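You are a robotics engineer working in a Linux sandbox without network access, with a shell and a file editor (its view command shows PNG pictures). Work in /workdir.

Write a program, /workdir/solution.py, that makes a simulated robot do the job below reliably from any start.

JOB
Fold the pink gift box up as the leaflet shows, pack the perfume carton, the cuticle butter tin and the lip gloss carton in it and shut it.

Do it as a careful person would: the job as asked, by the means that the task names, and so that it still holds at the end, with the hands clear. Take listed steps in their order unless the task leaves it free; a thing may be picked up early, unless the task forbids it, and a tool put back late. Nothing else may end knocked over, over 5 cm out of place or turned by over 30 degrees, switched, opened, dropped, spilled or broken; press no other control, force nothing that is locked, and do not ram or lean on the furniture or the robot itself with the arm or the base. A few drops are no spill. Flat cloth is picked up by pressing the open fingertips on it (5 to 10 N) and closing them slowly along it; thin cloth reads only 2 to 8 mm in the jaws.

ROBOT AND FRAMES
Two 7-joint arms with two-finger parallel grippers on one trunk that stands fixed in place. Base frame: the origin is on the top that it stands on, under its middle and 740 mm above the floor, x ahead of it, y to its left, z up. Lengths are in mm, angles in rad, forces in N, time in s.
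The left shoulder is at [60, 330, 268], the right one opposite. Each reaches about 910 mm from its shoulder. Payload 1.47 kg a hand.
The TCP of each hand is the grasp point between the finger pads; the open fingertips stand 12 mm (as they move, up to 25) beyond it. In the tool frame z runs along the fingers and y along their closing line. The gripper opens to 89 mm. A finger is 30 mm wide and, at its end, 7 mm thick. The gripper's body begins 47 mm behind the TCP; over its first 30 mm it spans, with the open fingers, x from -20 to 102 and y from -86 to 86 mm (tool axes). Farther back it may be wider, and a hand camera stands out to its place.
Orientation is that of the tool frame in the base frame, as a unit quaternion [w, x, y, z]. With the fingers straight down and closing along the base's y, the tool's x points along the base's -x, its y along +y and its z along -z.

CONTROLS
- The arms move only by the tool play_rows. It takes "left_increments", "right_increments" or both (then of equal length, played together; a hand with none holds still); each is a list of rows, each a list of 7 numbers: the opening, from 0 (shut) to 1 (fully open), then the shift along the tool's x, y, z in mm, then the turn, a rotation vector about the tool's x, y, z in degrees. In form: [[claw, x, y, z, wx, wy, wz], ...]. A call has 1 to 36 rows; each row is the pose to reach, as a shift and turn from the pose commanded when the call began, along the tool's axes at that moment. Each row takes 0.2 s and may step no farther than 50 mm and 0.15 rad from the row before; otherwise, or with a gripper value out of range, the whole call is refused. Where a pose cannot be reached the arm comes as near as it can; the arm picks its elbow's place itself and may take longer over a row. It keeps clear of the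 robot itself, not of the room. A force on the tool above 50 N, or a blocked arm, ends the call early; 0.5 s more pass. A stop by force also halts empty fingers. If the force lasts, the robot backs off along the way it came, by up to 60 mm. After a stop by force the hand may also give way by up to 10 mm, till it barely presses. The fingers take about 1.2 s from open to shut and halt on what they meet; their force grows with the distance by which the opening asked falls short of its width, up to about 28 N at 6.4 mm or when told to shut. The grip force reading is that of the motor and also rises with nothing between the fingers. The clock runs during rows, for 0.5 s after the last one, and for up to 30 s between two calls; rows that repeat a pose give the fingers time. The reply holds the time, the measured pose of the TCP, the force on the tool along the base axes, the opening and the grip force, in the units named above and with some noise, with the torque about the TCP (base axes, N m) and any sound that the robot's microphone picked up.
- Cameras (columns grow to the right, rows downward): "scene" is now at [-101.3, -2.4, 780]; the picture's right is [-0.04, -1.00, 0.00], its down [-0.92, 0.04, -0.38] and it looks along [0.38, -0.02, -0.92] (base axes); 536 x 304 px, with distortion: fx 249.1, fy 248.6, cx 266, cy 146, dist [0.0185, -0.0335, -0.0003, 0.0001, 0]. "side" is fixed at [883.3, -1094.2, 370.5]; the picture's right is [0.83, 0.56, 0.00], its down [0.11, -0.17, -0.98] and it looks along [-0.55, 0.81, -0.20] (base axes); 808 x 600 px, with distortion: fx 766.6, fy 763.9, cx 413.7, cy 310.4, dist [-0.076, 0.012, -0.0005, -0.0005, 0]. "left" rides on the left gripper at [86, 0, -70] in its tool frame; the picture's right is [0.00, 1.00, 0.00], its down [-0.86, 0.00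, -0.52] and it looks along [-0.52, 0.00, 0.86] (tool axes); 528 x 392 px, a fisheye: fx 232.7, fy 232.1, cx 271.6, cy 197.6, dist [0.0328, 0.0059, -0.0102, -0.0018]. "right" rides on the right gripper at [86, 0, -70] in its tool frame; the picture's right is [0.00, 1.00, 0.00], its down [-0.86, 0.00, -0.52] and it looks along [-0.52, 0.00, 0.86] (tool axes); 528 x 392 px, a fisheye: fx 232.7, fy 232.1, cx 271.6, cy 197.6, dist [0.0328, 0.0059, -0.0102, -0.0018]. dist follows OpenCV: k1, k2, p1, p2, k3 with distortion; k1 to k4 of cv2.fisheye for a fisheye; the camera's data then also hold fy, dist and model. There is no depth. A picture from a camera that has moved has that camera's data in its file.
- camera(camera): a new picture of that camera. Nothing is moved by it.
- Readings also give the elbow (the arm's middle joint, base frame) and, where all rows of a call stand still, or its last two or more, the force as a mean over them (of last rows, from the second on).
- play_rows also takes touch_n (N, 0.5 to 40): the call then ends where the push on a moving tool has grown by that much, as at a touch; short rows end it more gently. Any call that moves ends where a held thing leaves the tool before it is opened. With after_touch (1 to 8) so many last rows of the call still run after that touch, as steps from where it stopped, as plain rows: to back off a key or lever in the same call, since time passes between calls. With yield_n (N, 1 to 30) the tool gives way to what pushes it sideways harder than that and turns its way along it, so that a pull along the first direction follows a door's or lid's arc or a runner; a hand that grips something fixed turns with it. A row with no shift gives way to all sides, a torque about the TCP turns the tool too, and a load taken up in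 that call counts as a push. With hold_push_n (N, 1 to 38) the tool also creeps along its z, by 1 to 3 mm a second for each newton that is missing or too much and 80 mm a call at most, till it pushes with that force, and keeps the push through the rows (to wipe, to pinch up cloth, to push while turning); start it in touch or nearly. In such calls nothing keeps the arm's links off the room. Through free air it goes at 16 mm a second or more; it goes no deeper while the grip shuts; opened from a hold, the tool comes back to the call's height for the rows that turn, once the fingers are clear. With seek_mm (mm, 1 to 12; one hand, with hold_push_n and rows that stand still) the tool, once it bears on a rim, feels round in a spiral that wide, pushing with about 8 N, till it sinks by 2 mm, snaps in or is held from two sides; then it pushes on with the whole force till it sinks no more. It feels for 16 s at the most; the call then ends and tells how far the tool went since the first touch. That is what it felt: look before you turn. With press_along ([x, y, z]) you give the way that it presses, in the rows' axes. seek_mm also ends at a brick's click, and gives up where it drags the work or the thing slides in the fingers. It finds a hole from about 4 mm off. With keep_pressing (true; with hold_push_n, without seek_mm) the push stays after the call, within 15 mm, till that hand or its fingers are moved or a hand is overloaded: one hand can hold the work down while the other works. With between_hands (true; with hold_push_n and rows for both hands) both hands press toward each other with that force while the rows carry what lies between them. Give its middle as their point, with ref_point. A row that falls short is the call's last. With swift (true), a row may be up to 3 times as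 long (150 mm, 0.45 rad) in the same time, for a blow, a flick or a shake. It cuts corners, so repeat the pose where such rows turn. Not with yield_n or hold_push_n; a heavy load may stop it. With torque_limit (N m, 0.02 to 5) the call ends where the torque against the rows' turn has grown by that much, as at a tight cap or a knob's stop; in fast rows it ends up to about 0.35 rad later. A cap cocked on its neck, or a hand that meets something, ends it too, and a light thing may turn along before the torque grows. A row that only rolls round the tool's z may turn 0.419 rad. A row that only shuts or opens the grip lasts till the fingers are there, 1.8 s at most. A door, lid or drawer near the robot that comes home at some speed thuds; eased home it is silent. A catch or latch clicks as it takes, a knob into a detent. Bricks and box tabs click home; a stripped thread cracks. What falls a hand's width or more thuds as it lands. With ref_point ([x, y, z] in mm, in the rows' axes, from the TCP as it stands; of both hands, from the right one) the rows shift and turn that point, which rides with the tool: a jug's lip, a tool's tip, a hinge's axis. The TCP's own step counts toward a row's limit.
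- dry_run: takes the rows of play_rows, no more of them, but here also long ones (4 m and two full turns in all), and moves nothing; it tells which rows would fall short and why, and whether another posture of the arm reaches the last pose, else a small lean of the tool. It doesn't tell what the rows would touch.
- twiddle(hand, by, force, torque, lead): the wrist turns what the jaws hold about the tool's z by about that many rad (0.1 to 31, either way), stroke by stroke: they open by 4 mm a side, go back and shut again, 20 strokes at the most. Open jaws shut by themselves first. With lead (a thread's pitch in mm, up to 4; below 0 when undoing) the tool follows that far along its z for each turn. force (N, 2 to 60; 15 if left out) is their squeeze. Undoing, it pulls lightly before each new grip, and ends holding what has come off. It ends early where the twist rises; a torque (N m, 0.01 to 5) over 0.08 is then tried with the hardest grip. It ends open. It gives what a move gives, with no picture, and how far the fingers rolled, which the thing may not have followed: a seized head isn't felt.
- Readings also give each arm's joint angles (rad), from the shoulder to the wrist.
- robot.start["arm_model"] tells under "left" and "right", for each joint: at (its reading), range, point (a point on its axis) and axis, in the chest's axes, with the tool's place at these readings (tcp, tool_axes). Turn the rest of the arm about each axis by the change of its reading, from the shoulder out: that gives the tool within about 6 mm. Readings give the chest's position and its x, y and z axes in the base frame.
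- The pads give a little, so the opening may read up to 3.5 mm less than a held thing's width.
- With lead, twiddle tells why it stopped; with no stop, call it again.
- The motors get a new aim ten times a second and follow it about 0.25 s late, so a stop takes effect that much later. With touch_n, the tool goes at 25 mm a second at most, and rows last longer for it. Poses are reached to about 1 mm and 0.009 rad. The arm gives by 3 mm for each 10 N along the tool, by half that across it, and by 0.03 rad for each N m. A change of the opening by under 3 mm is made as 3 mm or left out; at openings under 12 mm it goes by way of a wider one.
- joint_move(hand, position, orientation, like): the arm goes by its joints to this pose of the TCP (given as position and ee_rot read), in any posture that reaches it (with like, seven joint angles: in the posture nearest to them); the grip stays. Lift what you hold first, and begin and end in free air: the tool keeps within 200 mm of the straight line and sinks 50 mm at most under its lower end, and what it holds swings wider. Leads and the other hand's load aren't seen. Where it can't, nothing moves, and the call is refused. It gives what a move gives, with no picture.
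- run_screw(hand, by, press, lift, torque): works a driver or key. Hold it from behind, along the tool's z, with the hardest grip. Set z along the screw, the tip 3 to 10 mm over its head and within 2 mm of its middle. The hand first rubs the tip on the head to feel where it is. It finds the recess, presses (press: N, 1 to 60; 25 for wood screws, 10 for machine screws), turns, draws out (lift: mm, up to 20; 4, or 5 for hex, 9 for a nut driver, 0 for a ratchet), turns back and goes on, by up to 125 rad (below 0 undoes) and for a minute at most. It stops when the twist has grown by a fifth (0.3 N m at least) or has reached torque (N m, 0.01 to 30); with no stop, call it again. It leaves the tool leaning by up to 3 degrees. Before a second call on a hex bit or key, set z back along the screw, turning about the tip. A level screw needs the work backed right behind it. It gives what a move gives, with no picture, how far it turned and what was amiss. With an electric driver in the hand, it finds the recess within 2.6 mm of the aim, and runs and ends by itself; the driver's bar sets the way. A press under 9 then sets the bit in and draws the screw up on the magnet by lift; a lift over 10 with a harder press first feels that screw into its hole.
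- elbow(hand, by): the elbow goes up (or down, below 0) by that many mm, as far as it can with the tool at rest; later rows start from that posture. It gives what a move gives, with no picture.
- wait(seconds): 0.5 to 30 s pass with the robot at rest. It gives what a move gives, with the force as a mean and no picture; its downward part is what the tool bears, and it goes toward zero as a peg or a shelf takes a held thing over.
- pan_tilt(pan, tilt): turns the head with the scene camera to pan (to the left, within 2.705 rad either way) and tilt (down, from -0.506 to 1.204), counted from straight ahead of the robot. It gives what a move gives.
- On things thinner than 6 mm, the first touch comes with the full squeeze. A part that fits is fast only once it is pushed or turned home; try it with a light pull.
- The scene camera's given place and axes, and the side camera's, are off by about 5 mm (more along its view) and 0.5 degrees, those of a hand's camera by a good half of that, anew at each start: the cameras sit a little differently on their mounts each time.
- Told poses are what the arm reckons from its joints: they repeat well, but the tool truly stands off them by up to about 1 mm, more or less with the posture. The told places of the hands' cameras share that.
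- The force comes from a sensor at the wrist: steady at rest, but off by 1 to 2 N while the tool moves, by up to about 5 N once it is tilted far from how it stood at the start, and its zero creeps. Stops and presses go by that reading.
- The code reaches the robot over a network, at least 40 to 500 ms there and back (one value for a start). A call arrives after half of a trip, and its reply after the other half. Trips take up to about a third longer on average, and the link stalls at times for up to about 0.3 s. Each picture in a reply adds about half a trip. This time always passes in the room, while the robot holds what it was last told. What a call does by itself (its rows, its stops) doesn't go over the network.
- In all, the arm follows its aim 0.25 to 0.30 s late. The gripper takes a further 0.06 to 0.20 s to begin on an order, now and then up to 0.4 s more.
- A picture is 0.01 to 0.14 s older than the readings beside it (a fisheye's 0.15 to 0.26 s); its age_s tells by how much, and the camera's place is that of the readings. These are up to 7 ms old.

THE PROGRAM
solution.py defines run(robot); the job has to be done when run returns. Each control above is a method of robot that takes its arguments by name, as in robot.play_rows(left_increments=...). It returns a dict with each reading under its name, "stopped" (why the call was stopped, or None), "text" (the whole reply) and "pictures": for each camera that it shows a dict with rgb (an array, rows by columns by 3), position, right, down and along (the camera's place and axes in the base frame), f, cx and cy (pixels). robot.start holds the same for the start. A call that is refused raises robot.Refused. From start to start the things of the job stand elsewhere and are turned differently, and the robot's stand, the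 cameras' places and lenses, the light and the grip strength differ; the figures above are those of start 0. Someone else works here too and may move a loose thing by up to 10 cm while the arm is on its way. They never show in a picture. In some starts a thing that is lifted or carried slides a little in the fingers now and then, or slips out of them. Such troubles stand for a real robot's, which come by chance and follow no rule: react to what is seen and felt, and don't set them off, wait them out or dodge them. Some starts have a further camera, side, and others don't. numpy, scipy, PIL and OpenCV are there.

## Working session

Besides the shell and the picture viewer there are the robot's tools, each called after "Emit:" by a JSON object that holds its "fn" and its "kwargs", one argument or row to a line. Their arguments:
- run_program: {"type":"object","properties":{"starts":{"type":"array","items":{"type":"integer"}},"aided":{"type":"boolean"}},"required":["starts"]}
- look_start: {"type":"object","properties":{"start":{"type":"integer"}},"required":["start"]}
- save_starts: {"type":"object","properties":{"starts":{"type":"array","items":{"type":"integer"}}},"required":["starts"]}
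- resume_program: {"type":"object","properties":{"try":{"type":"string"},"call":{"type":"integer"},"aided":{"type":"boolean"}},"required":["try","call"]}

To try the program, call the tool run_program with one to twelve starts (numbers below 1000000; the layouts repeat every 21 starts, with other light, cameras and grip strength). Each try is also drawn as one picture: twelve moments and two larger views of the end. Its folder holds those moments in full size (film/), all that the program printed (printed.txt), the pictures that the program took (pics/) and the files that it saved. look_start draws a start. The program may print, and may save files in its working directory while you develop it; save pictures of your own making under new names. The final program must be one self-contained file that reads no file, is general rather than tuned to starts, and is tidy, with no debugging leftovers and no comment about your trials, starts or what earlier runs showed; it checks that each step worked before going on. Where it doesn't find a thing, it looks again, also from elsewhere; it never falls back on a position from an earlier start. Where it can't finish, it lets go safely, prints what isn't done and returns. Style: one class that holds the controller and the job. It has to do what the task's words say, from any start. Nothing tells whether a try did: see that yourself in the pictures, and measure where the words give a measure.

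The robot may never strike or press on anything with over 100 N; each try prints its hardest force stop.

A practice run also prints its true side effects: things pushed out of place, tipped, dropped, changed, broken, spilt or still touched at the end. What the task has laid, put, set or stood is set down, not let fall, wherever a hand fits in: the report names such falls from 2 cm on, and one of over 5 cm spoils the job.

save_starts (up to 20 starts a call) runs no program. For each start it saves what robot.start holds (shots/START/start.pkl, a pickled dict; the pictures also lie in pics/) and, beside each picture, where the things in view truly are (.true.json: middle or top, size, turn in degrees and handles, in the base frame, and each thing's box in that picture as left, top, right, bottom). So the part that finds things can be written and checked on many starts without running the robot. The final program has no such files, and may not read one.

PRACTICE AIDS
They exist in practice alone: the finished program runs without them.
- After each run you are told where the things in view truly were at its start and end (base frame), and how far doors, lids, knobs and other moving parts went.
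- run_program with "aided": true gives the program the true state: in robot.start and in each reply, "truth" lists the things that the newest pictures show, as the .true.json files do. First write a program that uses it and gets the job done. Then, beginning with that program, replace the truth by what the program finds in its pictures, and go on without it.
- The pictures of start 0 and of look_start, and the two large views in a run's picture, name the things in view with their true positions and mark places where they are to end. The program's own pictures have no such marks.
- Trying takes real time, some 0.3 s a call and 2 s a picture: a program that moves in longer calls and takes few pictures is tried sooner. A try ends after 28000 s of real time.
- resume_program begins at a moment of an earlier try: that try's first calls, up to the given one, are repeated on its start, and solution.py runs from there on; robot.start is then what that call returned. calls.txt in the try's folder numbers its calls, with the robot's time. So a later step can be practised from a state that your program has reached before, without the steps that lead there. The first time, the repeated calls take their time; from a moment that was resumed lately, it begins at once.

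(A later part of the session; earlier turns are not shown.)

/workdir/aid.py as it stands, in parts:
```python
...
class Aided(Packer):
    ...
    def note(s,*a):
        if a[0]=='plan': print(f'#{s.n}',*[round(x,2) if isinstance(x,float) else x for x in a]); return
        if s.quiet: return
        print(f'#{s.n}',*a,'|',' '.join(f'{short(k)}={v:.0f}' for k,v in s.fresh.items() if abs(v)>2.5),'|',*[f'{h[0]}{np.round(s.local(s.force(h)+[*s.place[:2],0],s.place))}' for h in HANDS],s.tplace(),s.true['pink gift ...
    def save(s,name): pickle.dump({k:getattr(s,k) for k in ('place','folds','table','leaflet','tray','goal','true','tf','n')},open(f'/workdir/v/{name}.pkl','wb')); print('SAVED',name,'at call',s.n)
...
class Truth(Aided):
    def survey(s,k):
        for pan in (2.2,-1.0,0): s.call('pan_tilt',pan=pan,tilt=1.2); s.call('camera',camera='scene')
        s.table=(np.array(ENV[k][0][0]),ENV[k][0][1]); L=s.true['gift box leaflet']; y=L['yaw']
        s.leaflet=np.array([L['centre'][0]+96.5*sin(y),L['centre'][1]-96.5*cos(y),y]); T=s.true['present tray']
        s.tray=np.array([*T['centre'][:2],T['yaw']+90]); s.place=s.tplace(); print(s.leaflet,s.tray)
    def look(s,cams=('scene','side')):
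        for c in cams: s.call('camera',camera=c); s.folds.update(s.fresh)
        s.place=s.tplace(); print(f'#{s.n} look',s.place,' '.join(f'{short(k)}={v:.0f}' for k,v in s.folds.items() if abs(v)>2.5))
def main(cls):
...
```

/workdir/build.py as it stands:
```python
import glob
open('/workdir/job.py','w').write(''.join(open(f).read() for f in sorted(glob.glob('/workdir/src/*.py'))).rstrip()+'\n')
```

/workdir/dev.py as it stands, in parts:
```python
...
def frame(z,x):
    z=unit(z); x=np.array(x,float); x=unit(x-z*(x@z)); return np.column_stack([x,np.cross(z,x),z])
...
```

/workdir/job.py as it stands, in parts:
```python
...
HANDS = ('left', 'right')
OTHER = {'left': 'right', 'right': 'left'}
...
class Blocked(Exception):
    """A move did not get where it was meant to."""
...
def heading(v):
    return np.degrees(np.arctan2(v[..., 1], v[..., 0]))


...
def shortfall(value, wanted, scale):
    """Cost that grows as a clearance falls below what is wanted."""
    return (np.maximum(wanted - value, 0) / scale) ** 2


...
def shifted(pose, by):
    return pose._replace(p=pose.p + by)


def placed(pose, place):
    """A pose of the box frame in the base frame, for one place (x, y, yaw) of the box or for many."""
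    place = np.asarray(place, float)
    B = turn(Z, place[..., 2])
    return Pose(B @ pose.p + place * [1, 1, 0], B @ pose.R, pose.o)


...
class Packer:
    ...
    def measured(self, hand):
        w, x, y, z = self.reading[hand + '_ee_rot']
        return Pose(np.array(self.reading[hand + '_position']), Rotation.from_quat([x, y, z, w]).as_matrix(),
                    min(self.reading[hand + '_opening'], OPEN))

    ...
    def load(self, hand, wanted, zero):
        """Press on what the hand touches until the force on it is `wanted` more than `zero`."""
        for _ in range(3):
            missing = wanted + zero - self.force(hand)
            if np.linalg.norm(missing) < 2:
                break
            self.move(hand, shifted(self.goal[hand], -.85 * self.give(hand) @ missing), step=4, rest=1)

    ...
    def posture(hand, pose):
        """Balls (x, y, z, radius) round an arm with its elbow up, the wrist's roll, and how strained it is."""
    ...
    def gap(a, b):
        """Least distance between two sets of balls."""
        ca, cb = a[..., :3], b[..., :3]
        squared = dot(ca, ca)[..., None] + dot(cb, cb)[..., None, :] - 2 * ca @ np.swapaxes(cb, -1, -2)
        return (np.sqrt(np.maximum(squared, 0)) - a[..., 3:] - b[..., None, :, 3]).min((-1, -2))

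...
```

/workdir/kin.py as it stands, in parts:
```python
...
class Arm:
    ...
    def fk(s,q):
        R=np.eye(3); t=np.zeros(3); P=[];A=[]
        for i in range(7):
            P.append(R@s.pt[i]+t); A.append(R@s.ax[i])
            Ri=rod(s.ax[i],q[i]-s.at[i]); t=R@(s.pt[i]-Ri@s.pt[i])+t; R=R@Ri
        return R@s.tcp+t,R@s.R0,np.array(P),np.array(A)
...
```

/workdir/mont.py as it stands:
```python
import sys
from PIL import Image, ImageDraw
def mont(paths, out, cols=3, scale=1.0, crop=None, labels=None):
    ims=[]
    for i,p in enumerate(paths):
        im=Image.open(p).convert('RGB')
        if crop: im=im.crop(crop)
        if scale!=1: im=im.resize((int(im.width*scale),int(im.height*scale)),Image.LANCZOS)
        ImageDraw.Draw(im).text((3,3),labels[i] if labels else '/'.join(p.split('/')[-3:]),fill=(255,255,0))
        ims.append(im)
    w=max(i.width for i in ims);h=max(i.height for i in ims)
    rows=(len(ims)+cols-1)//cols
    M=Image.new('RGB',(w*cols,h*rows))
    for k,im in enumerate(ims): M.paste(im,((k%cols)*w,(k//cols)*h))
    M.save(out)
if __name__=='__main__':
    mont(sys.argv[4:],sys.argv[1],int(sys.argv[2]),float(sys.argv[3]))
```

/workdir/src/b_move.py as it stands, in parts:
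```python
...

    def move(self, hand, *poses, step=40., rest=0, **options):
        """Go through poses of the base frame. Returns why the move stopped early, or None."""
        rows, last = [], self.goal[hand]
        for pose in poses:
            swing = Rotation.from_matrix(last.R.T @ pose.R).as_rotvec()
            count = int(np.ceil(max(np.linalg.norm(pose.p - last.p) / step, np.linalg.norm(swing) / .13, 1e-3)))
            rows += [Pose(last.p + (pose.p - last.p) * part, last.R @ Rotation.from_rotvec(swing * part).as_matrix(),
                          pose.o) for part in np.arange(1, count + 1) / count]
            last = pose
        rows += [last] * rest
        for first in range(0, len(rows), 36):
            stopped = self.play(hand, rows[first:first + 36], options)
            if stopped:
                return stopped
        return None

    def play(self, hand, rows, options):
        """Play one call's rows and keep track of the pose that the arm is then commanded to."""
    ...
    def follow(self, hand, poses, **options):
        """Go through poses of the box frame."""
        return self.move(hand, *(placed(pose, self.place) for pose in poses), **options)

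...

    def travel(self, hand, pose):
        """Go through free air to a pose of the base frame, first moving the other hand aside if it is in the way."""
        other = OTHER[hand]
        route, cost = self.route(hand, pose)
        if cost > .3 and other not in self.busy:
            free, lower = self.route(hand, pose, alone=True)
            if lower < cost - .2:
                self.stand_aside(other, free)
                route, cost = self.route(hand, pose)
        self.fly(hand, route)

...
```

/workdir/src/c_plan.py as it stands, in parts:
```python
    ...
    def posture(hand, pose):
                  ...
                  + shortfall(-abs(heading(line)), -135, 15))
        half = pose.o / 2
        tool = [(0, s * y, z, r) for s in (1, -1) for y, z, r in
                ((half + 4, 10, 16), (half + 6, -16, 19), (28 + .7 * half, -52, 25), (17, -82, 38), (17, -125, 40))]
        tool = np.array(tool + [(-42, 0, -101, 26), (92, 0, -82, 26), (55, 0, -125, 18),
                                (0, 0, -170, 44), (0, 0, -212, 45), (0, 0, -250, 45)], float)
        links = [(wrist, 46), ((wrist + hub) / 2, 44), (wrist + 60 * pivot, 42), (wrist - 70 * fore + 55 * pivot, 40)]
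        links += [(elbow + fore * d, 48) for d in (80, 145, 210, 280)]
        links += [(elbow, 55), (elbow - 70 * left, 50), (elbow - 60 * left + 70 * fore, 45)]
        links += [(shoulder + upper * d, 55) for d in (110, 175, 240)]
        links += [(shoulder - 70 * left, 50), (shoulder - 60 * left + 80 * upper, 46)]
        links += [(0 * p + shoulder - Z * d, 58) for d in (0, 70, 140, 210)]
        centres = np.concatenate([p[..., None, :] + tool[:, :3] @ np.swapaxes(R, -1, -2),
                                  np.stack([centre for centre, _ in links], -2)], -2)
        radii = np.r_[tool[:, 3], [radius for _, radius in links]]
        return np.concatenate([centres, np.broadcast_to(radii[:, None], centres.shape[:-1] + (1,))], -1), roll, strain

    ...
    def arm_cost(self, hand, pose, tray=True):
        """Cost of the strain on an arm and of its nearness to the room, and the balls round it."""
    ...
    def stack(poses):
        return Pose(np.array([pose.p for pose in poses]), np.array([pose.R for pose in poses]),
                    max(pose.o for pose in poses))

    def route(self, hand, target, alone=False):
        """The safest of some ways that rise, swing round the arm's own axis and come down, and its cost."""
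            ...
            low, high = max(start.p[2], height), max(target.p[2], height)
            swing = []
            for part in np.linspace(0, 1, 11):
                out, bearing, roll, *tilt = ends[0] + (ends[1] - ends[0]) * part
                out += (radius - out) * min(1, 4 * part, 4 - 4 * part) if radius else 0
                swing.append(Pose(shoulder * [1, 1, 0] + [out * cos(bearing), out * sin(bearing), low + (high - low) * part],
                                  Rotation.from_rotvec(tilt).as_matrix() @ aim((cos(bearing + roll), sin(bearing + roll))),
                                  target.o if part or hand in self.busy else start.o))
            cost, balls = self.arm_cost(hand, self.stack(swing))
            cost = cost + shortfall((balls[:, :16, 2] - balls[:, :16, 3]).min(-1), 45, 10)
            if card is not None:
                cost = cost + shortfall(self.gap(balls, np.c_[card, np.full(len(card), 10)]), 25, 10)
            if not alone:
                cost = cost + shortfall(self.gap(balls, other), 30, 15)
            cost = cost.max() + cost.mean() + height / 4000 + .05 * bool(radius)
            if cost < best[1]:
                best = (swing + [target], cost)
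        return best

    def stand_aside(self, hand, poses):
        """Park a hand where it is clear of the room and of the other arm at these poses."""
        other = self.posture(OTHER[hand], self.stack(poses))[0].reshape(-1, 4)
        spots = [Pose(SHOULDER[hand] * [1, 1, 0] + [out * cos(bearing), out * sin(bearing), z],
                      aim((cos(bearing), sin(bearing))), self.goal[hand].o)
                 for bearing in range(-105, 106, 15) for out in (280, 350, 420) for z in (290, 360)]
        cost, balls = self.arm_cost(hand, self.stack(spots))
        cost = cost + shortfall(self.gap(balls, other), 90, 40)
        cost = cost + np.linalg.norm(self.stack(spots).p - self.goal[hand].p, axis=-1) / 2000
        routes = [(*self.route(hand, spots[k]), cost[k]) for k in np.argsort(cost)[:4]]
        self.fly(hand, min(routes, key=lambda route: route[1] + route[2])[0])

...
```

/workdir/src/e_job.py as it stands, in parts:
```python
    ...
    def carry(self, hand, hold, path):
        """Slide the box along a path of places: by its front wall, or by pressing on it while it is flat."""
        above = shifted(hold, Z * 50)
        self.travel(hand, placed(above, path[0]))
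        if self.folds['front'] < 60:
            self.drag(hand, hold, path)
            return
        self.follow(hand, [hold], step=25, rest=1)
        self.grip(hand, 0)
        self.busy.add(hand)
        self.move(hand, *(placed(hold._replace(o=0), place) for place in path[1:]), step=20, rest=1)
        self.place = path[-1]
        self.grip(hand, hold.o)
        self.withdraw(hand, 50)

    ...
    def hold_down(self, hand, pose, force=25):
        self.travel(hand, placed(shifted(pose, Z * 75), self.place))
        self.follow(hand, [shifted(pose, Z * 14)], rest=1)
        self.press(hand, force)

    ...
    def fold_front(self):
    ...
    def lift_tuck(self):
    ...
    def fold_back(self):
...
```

Emit:
{"fn": "run_program", "kwargs": {
  "starts": [2],
  "aided": true
}}

```text
start 2: the program ran to its end; ended at 92 s after 51 calls; force stops 1, the hardest at 50 N; side effects: none; picture: runs/029_start2/film.png
truly, at the start (base frame, mm): pink gift box middle [100.0, -158.0, 2.0], turned -94.0 degrees; perfume carton middle [186.0, -546.0, 13.0], turned -83.0 degrees; pink gift box inside top [104.0, -158.0, 3.0], turned -94.0 degrees; cuticle butter tin middle [107.0, -556.0, 13.0], turned -83.0 degrees; lip gloss carton middle [256.0, -538.0, 13.0], turned -83.0 degrees; gift box leaflet middle [492.0, -152.0, 133.0], turned -94.0 degrees; present tray middle [177.0, -548.0, 5.0], turned -83.0 degrees; pink gift box left lid wing middle [277.0, -65.0, 2.0], turned to 0.0 degrees (shut 90.0, open 0.0); pink gift box tuck flap middle [349.0, -175.0, 2.0], turned to -0.0 degrees (shut 90.0, open 0.0); pink gift box lid middle [269.0, -170.0, 2.0], turned to -0.0 degrees (shut 90.0, open 0.0); pink gift box left back ear middle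 [192.0, -50.0, 2.0], turned to 0.0 degrees (shut 90.0, open 0.0); pink gift box right inner wall middle [87.0, -352.0, 2.0], turned to 0.0 degrees (shut 90.0, open 0.0); pink gift box back wall middle [186.0, -164.0, 2.0], turned to -0.0 degrees (shut 90.0, open 0.0); pink gift box right wall top middle [89.0, -318.0, 2.0], turned to 0.0 degrees (shut 90.0, open 0.0); pink gift box right lid wing middle [262.0, -275.0, 2.0], turned to 0.0 degrees (shut 90.0, open 0.0); pink gift box right outer wall middle [92.0, -283.0, 2.0], turned to -0.0 degrees (shut 90.0, open 0.0)
truly, at the end (base frame, mm): pink gift box middle [99.0, -132.0, 2.0], turned -47.0 degrees; perfume carton middle [186.0, -546.0, 13.0], turned -83.0 degrees; pink gift box inside top [102.0, -129.0, 3.0], turned -47.0 degrees; cuticle butter tin middle [107.0, -556.0, 13.0], turned -83.0 degrees; lip gloss carton middle [256.0, -538.0, 13.0], turned -83.0 degrees; pink gift box right back ear middle [238.0, -158.0, 2.0], turned to -0.0 degrees (shut 90.0, open 0.0); pink gift box lid middle [223.0, -16.0, 2.0], turned to 0.0 degrees (shut 90.0, open 0.0); pink gift box right lid wing middle [295.0, -93.0, 2.0], turned to 0.1 degrees (shut 90.0, open 0.0); pink gift box tuck flap middle [282.0, 38.0, 2.0], turned to 0.3 degrees (shut 90.0, open 0.0); pink gift box back wall middle [162.0, -73.0, 2.0], turned to -0.0 degrees (shut 90.0, open 0.0); pink gift box right outer wall middle [184.0, -223.0, 2.0], turned to 0.0 degrees (shut 90.0, open 0.0); pink gift box right wall top middle [208.0, -249.0, 2.0], turned to 0.0 degrees (shut 90.0, open 0.0); pink gift box left lid wing middle [151.0, 61.0, 2.0], turned to 0.0 degrees (shut 90.0, open 0.0); pink gift box right inner wall middle [231.0, -274.0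, 2.0], turned to 0.0 degrees (shut 90.0, open 0.0); pink gift box left back ear middle [83.0, 9.0, 2.0], turned to 1.0 degrees (shut 90.0, open 0.0); pink gift box right front ear middle [115.0, -272.0, 2.0], turned to 0.2 degrees (shut 90.0, open 0.0)
truly, parts that move: pink gift box left lid wing turns from 90 (shut) to 0 (open) degrees: 0 at the start, 0 to 0.5 on the way, 0 at the end; pink gift box tuck flap turns from 90 (shut) to 0 (open) degrees: -0 at the start, -0 to 0.3 on the way, 0.3 at the end; pink gift box lid turns from 90 (shut) to 0 (open) degrees: -0 at the start, -0 to 0.1 on the way, 0 at the end; pink gift box left back ear turns from 90 (shut) to 0 (open) degrees: 0 at the start, 0 to 1.1 on the way, 1 at the end; pink gift box right inner wall turns from 90 (shut) to 0 (open) degrees: 0 at the start, 0 to 0 on the way, 0 at the end; pink gift box back wall turns from 90 (shut) to 0 (open) degrees: -0 at the start, -0 to -0 on the way, -0 at the end; pink gift box right wall top turns from 90 (shut) to 0 (open) degrees: 0 at the start, 0 to 0 on the way, 0 at the end; pink gift box right lid wing turns from 90 (shut) to 0 (open) degrees: 0 at the start, 0 to 0.5 on the way, 0.1 at the end
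[ 395.7 -145.3  -94. ] [ 177. -548.    7.]
#8 look [ 100. -158.  -94.] 
   ! 10 left hand out of reach, approached as far as the arm can: row 1
== (0, 130) (0, 100) 0 F [ 0.2 -5.2 13.7] -> [-1. 58.  2.]
   ! 21 left hand out of reach, approached as far as the arm can: row 1
   ! 30 stopped in row 3 (left hand): the held thing left the tool; the commanded pose is now the measured one
== (0, 130) (0, 70) 60 F [-0.2 -4.2 12.8] -> [17.  9. 16.]
== (0, 130) (0, 70) -60 F [ 1.7 -4.7 11.7] -> [-3. 30. -4.]
   ! 49 stopped in row 3 (right hand): the held thing left the tool; the commanded pose is now the measured one
== (112, 130) (0, 40) 60 F [-2.7 -4.2 16. ] -> [-14. -71.  33.]
   ! 51 stopped in row 3 (left hand): the force on the tool passed its limit at 50 N (the readings are from after the stop) (hand on the other arm); the commanded pose is now the
BLOCKED 51 stopped in row 3 (left hand): the force on the tool passed its limit at 50 N (the readings are from after the stop) (hand on the other arm); the commanded pose is now the measured one [[0.56, -0.18, 0.55, 2.73, 0.12, 0.38, -1.39], [0.32, -0.32, 0.51, 2.76, 0.21, 0.82, -2.08]]
         ~^^^    drag('right',(112,130),-X,(0,0),60)  File "solution.py", line 8, in drag    ~~~~~~~~^^^^^^^^^^^^^^^^^^^^^^    self.fly(hand, route)
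```

```bash
cd /workdir; cat > v/t.py <<'E'
import sys; sys.path.insert(0,'/workdir')
from aid import *
from kin import Arm
L=pickle.load(open(sys.argv[1]+'/log.pkl','rb')); st=pickle.load(open('shots/2/start.pkl','rb'))
class R: start=st
d=Packer(R); prev={}
for i,r in enumerate(L):
    if 'left_position' not in r or i+1<int(sys.argv[2]) or i+1>int(sys.argv[3]): continue
    d.reading=r; B={}
    for h in HANDS:
        m=d.measured(h); B[h]=d.posture(h,m)[0]; q=np.array(r[h+'_joint angles'])
        if h not in prev or np.abs(prev[h]-q).max()>.08:
            P=Arm(st,h).fk(q)[2]; print(i+1,h[0],m.p.round(),round(heading(m.R[:,0])),np.round(q,2).tolist(),'de',(P[3]-B[h][24,:3]).round(),'dw',(P[4]-B[h][16,:3]).round(),end=' ')
            prev[h]=q; pr=1
    if pr: print('gap',d.gap(B['left'],B['right']).round())
    pr=0
E
python v/t.py runs/029_start2 8 60
```

```text
9 l [ 356. -108.  210.] 178 [0.69, 0.22, 0.31, 1.83, -0.08, 1.11, -2.14] de [14.  9. -0.] dw [4. 3. 0.] 9 r [  66. -624.  288.] 180 [-1.51, -0.64, -0.03, 2.43, -0.02, 1.35, 1.61] de [-7. -0. -0.] dw [-1. -0. -1.] gap 199.0
11 l [ 230. -167.   65.] 176 [0.88, 0.44, 0.38, 2.0, -0.23, 0.74, -1.81] de [39. 13. -4.] dw [12.  3. -0.] gap 104.0
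12 l [ 230. -167.   26.] 176 [0.93, 0.51, 0.32, 2.01, -0.26, 0.66, -1.78] de [39. 14. -4.] dw [14.  3. -0.] gap 102.0
17 l [229. -69.  14.] 176 [0.78, 0.31, 0.36, 2.4, -0.25, 0.43, -1.86] de [31. 14. -2.] dw [13.  4.  0.] gap 179.0
18 l [227. -61.  55.] 176 [0.74, 0.18, 0.42, 2.41, -0.14, 0.57, -1.93] de [21.  9. -1.] dw [ 8.  3. -1.] gap 180.0
20 l [229. -84. 139.] 177 [0.72, 0.05, 0.47, 2.26, -0.04, 0.83, -1.99] de [ 6.  2. -0.] dw [2. 1. 0.] gap 138.0
22 l [ 228. -105.   65.] 178 [0.75, 0.28, 0.45, 2.24, -0.19, 0.66, -1.84] de [32. 12. -2.] dw [10.  3. -1.] gap 150.0
24 l [ 228. -104.   26.] 178 [0.82, 0.37, 0.37, 2.26, -0.24, 0.56, -1.8] de [36. 14. -3.] dw [12.  3. -0.] gap 154.0
29 l [229. -36.  13.] -123 [0.93, 0.22, 0.2, 2.52, -0.12, 0.38, -0.91] de [13.  6. -1.] dw [ 6.  2. -0.] gap 167.0
30 l [228. -29.  55.] -122 [0.89, 0.08, 0.24, 2.52, -0.03, 0.53, -0.97] de [ 6.  2. -0.] dw [ 2.  1. -0.] gap 169.0
32 l [234. -44. 140.] -99 [0.86, -0.07, 0.28, 2.39, 0.02, 0.81, -0.61] de [-5. -2. -0.] dw [-1. -0. -0.] gap 167.0
33 l [242. -59.  66.] -76 [0.84, 0.15, 0.29, 2.39, -0.07, 0.6, -0.14] de [12.  6. -0.] dw [ 4.  2. -0.] gap 188.0
34 l [243. -60.  25.] -76 [0.86, 0.27, 0.26, 2.39, -0.15, 0.5, -0.08] de [20.  9. -1.] dw [8. 3. 0.] gap 190.0
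38 l [244.   8.  14.] -136 [0.55, 0.16, 0.46, 2.62, -0.22, 0.36, -1.16] de [21. 12. -1.] dw [11.  5.  0.] gap 217.0
39 l [240.  14.  57.] -136 [0.51, -0.01, 0.54, 2.63, 0.01, 0.52, -1.33] de [-2. -1.  0.] dw [-1. -0.  0.] gap 218.0
41 r [ 319. -441.  360.] -40 [-0.64, -0.67, 0.16, 2.24, 0.09, 1.56, 0.18] de [19. 37. -2.] dw [4. 8. 0.] gap 218.0
42 r [ 260. -149.   65.] 100 [0.28, -0.4, 0.55, 2.93, 0.37, 0.59, -1.26] de [-38.  42.  -6.] dw [-11.  16.  -0.] gap -3.0
44 r [ 260. -148.   25.] 100 [0.22, -0.19, 0.59, 2.94, 0.31, 0.38, -1.22] de [-21.  24.  -2.] dw [-9. 13. -0.] gap -4.0
48 r [ 260. -112.   13.] 160 [0.28, -0.04, 0.57, 2.86, 0.06, 0.32, -1.99] de [-5.  5. -0.] dw [-2.  3.  0.] gap -9.0
49 r [ 257. -118.   28.] 159 [0.29, -0.12, 0.57, 2.86, 0.16, 0.43, -2.06] de [-14.  14.  -1.] dw [-6.  6. -1.] gap -10.0
51 l [245.   3.  88.] -137 [0.56, -0.18, 0.55, 2.73, 0.12, 0.38, -1.39] de [-24. -13.  -1.] dw [-8. -5. -1.] 51 r [ 254. -130.   85.] 156 [0.32, -0.32, 0.51, 2.76, 0.21, 0.82, -2.08] de [-32.  31.  -3.] dw [-8.  9. -0.] gap -15.0
```

```bash
cd /workdir
python - <<'E'
s=open('src/b_move.py').read()
a=s.index("    def travel("); 
s=s[:a]+'''    def travel(self, hand, pose, then=()):
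        """Go through free air to a pose of the base frame.

        The other hand, if it is free, first makes room for that way and for the poses that follow.
        """
        other = OTHER[hand]
        if other not in self.busy:
            needed = self.route(hand, pose, alone=True)[0] + list(then)
            balls = self.posture(hand, self.stack(needed))[0]
            if self.gap(balls, self.posture(other, self.measured(other))[0]).min() < 55:
                self.stand_aside(other, needed)
        self.fly(hand, *self.route(hand, pose))

    def fly(self, hand, route, cost):
        self.note('plan', 'route', hand, float(cost))
        if cost > 40:
            raise Blocked(f'there is no free way for the {hand} hand')
        self.move(hand, *route, step=45, rest=1)
        self.settle(hand)
        if np.linalg.norm(self.goal[hand].p - route[-1].p) > .7:
            self.move(hand, route[-1], rest=1)
            self.settle(hand)

'''
s=s.replace('''        for first in range(0, len(rows), 36):
            stopped = self.play(hand, rows[first:first + 36], options)
            if stopped:
                return stopped
        return None
''','''        while rows:
            stopped, done = self.play(hand, rows[:36], options)
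            if stopped and (carrying or 'held thing' not in stopped):
                return stopped
            rows = rows[done:]
        return None
''').replace("step=40., rest=0, **options):","step=40., rest=0, carrying=False, **options):")
s=s.replace('''        return stopped

    def settle''','''        return stopped, int(row[1]) if row else len(rows)

    def settle''')
open('src/b_move.py','w').write(s)
s=open('src/c_plan.py').read()
s=s.replace('''            cost, balls = self.arm_cost(hand, self.stack(swing))
            cost = cost + shortfall((balls[:, :16, 2] - balls[:, :16, 3]).min(-1), 45, 10)
            if card is not None:
                cost = cost + shortfall(self.gap(balls, np.c_[card, np.full(len(card), 10)]), 25, 10)
''','''            way = [swing[0]._replace(p=(start.p + swing[0].p) / 2), *swing,
                   target._replace(p=(target.p + swing[-1].p) / 2), target]
            cost, balls = self.arm_cost(hand, self.stack(way))
            cost[2:-3] += shortfall((balls[2:-3, :16, 2] - balls[2:-3, :16, 3]).min(-1), 45, 10)
            if card is not None:
                cost[2:-3] += shortfall(self.gap(balls[2:-3], np.c_[card, np.full(len(card), 10)]), 25, 10)
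''').replace("best = (swing + [target], cost)","best = (way, cost)")
s=s.replace("self.fly(hand, min(routes, key=lambda route: route[1] + route[2])[0])","self.fly(hand, *min(routes, key=lambda route: route[1] + route[2])[:2])")
s=s.replace("links += [(elbow, 55), (elbow - 70 * left, 50), (elbow - 60 * left + 70 * fore, 45)]","links += [(elbow, 65), (elbow - 70 * left, 58), (elbow - 60 * left + 70 * fore, 52)]")
open('src/c_plan.py','w').write(s)
s=open('src/e_job.py').read()
s=s.replace("self.travel(hand, placed(above, path[0]))","self.travel(hand, placed(above, path[0]), [placed(hold, place) for place in path])")
s=s.replace("self.travel(hand, placed(shifted(pose, Z * 75), self.place))","self.travel(hand, placed(shifted(pose, Z * 75), self.place), [placed(pose, self.place)])")
open('src/e_job.py','w').write(s)
s=open('aid.py').read()
s=s.replace("        if a[0]=='plan': print","        if a[0]=='plan' and a[1]=='route' and a[3]<1.5: return\n        if a[0]=='plan': print")
open('aid.py','w').write(s)
E
python build.py
cat > solution.py <<'E'
import sys; sys.path.insert(0,'/workdir')
from aid import *
@main(Truth)
def run(d):
    d.survey(9); d.look()
    plan=d.plan; d.plan=lambda *a,**k: plan(*a,**{**k,'stay':50})
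    d.fold_front(); d.plan=plan; d.look(); d.save('s9a')
    d.lift_tuck(); d.look(); d.save('s9b')
    d.fold_back(); d.look(); d.save('s9c')
E
```

```text
(no output)
```

Emit:
{"fn": "run_program", "kwargs": {
  "starts": [9],
  "aided": true
}}

```text
start 9: the program crashed; ended at 9 s after 6 calls; force stops 0; side effects: none; picture: runs/030_start9/film.png
truly, at the start (base frame, mm): pink gift box middle [184.0, -114.0, 2.0], turned 56.0 degrees; perfume carton middle [505.0, 158.0, 13.0], turned -65.0 degrees; pink gift box inside top [181.0, -111.0, 3.0], turned 56.0 degrees; cuticle butter tin middle [432.0, 125.0, 13.0], turned -65.0 degrees; lip gloss carton middle [569.0, 187.0, 13.0], turned -65.0 degrees; pink gift box right front ear middle [318.0, -66.0, 2.0], turned to -0.0 degrees (shut 90.0, open 0.0); present tray middle [496.0, 154.0, 5.0], turned -65.0 degrees; pink gift box front wall middle [255.0, -161.0, 2.0], turned to 0.0 degrees (shut 90.0, open 0.0); pink gift box right outer wall middle [254.0, -10.0, 2.0], turned to -0.0 degrees (shut 90.0, open 0.0); pink gift box right wall top middle [273.0, 19.0, 2.0], turned to 0.0 degrees (shut 90.0, open 0.0); pink gift box right inner wall middle [292.0, 48.0, 2.0], turned to 0.0 degrees (shut 90.0, open 0.0); pink gift box left front ear middle [191.0, -255.0, 2.0], turned to -0.0 degrees (shut 90.0, open 0.0); pink gift box right back ear middle [178.0, 28.0, 2.0], turned to 0.0 degrees (shut 90.0, open 0.0); pink gift box back wall middle [113.0, -66.0, 2.0], turned to -0.0 degrees (shut 90.0, open 0.0); pink gift box left outer wall middle [115.0, -218.0, 2.0], turned to -0.0 degrees (shut 90.0, open 0.0)
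truly, at the end (base frame, mm): pink gift box middle [184.0, -114.0, 2.0], turned 56.0 degrees; perfume carton middle [505.0, 158.0, 13.0], turned -65.0 degrees; pink gift box inside top [181.0, -111.0, 3.0], turned 56.0 degrees; cuticle butter tin middle [432.0, 125.0, 13.0], turned -65.0 degrees; lip gloss carton middle [569.0, 187.0, 13.0], turned -65.0 degrees; pink gift box right front ear middle [318.0, -66.0, 2.0], turned to -0.0 degrees (shut 90.0, open 0.0); present tray middle [496.0, 154.0, 5.0], turned -65.0 degrees; pink gift box front wall middle [255.0, -161.0, 2.0], turned to 0.0 degrees (shut 90.0, open 0.0); pink gift box right outer wall middle [254.0, -10.0, 2.0], turned to -0.0 degrees (shut 90.0, open 0.0); pink gift box right wall top middle [273.0, 19.0, 2.0], turned to 0.0 degrees (shut 90.0, open 0.0); pink gift box right inner wall middle [292.0, 48.0, 2.0], turned to 0.0 degrees (shut 90.0, open 0.0); pink gift box left front ear middle [191.0, -255.0, 2.0], turned to -0.0 degrees (shut 90.0, open 0.0); pink gift box right back ear middle [178.0, 28.0, 2.0], turned to 0.0 degrees (shut 90.0, open 0.0); pink gift box back wall middle [113.0, -66.0, 2.0], turned to -0.0 degrees (shut 90.0, open 0.0); pink gift box left outer wall middle [115.0, -218.0, 2.0], turned to -0.0 degrees (shut 90.0, open 0.0)
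truly, parts that move: pink gift box right front ear turns from 90 (shut) to 0 (open) degrees: -0 at the start, -0 to -0 on the way, -0 at the end; pink gift box front wall turns from 90 (shut) to 0 (open) degrees: 0 at the start, 0 to 0 on the way, 0 at the end; pink gift box right outer wall turns from 90 (shut) to 0 (open) degrees: -0 at the start, -0 to -0 on the way, -0 at the end; pink gift box right wall top turns from 90 (shut) to 0 (open) degrees: 0 at the start, 0 to 0 on the way, 0 at the end; pink gift box right inner wall turns from 90 (shut) to 0 (open) degrees: 0 at the start, 0 to 0 on the way, 0 at the end; pink gift box left front ear turns from 90 (shut) to 0 (open) degrees: -0 at the start, -0 to -0 on the way, -0 at the end; pink gift box right back ear turns from 90 (shut) to 0 (open) degrees: 0 at the start, 0 to 0 on the way, 0 at the end; pink gift box back wall turns from 90 (shut) to 0 (open) degrees: -0 at the start, -0 to -0 on the way, -0 at the end
Traceback (most recent call last):
  File "/workdir/aid.py", line 51, in run
    try: f(d)
         ~^^^
  File "solution.py", line 5, in run
    d.survey(9); d.look()
    ~~~~~~~~^^^
  File "/workdir/aid.py", line 41, in survey
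    s.table=(np.array(ENV[k][0][0]),ENV[k][0][1]); L=s.true['gift box leaflet']; y=L['yaw']
                                                     ~~~~~~^^^^^^^^^^^^^^^^^^^^
KeyError: 'gift box leaflet'
```

```bash
cd /workdir; ls runs/030_start9/pics | grep png | tr '\n' ' '; python mont.py v/a.png 3 1 $(ls runs/030_start9/pics/00[1-9]_scene.png | awk 'NR%2==0') $(ls runs/029_start2/pics/00[1-6]_scene.png| awk 'NR%2==0'); cat runs/030_start9/pics/002_scene.json; python - <<'E'
import pickle
st=pickle.load(open('/workdir/shots/0/start.pkl','rb')); print(st.keys()); print({k:(v if k!='rgb' else v.shape) for k,v in st['pictures']['left'].items()})
E
```

```text
000_left.png 000_right.png 000_scene.png 000_side.png 002_scene.png 004_scene.png 006_scene.png {"position": [-193.7, 46.2, 778.9], "right": [0.8083, 0.5888, 0.0], "down": [0.5487, -0.7532, -0.3629], "along": [-0.2137, 0.2933, -0.9318], "f": 239.3, "cx": 266.0, "cy": 146.0, "fy": 238.9, "dist": [0.0185, -0.0335, -0.0003, 0.0001, 0], "model": "radial", "age_s": 0.089}dict_keys(['stopped', 'text', 't', 'left_position', 'left_ee_rot', 'left_wrist_force', 'left_moment', 'left_opening', 'left_gripper_force', 'left_joint angles', 'left_elbow', 'right_position', 'right_ee_rot', 'right_wrist_force', 'right_moment', 'right_opening', 'right_gripper_force', 'right_joint angles', 'right_elbow', 'chest position', 'chest axes', 'head pan, tilt', 'pictures', 'arm_model'])
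{'position': array([327.7, 208.4, 379.4]), 'right': array([ 5.0e-04,  1.0e+00, -1.5e-03]), 'down': array([8.554e-01, 4.000e-04, 5.180e-01]), 'along': array([ 0.518 , -0.0016, -0.8554]), 'f': 232.7, 'cx': 271.6, 'cy': 197.6, 'fy': 232.1, 'dist': array([ 0.0328,  0.0059, -0.0102, -0.0018]), 'model': 'fisheye', 'age_s': 0.234, 'rgb': (392, 528, 3)}
```

View /workdir/v/a.png

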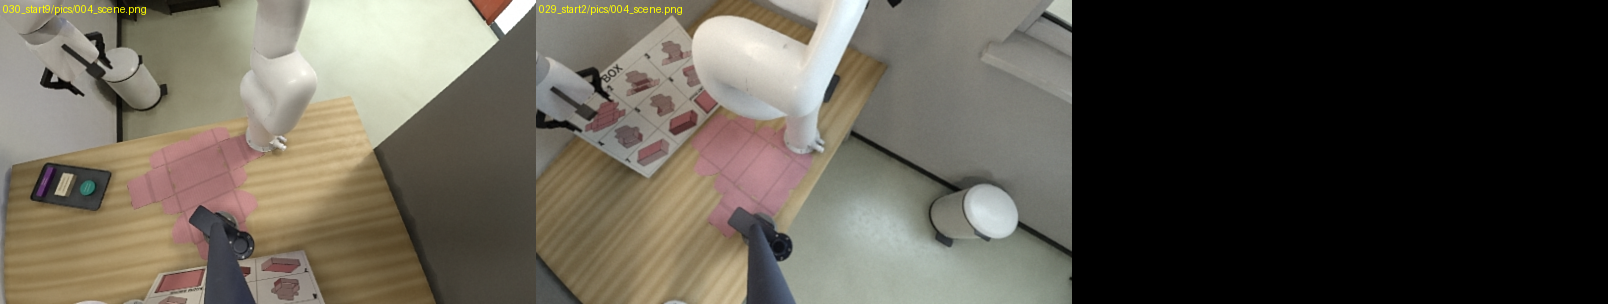

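```bash
cd /workdir && ls -la . src
```

```text
.:
total 148
drwxr-xr-x  9 agent agent  4096 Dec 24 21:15 .
drwxr-xr-x 22 root  root   4096 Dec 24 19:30 ..
drwxr-xr-x  2 agent agent  4096 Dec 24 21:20 __pycache__
-rw-r--r--  1 agent agent  3579 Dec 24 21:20 aid.py
-rw-r--r--  1 agent agent   133 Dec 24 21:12 build.py
-rw-r--r--  1 agent agent   953 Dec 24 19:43 cam.py
-rw-r--r--  1 agent agent 13952 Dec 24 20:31 dev.py
-rw-r--r--  1 agent agent   827 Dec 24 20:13 fitk.py
-rw-r--r--  1 agent agent 38413 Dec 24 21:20 job.py
-rw-r--r--  1 agent agent  1881 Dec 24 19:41 kin.py
-rw-r--r--  1 agent agent   617 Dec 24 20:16 lay.py
-rw-r--r--  1 agent agent   765 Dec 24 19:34 mont.py
-rw-r--r--  1 agent agent  1285 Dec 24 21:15 offline.py
-rw-r--r--  1 agent agent  4183 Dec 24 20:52 ops.py
drwxr-xr-x  2 agent agent  4096 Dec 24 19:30 pics
drwxr-xr-x 31 agent agent  4096 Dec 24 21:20 runs
drwxr-xr-x 22 agent agent  4096 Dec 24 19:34 shots
-rw-r--r--  1 agent agent   320 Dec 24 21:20 solution.py
drwxr-xr-x  2 agent agent  4096 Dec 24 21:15 src
drwxr-xr-x  3 agent agent  4096 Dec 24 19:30 start0
-rw-r--r--  1 agent agent   889 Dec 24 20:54 topv.py
drwxr-xr-x  2 agent agent  4096 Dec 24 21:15 v

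src:
total 52
drwxr-xr-x 2 agent agent  4096 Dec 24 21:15 .
drwxr-xr-x 9 agent agent  4096 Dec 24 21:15 ..
-rw-r--r-- 1 agent agent  6171 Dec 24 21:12 a_base.py
-rw-r--r-- 1 agent agent  6227 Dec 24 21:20 b_move.py
-rw-r--r-- 1 agent agent 14833 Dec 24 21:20 c_plan.py
-rw-r--r-- 1 agent agent 11182 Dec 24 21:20 e_job.py
```

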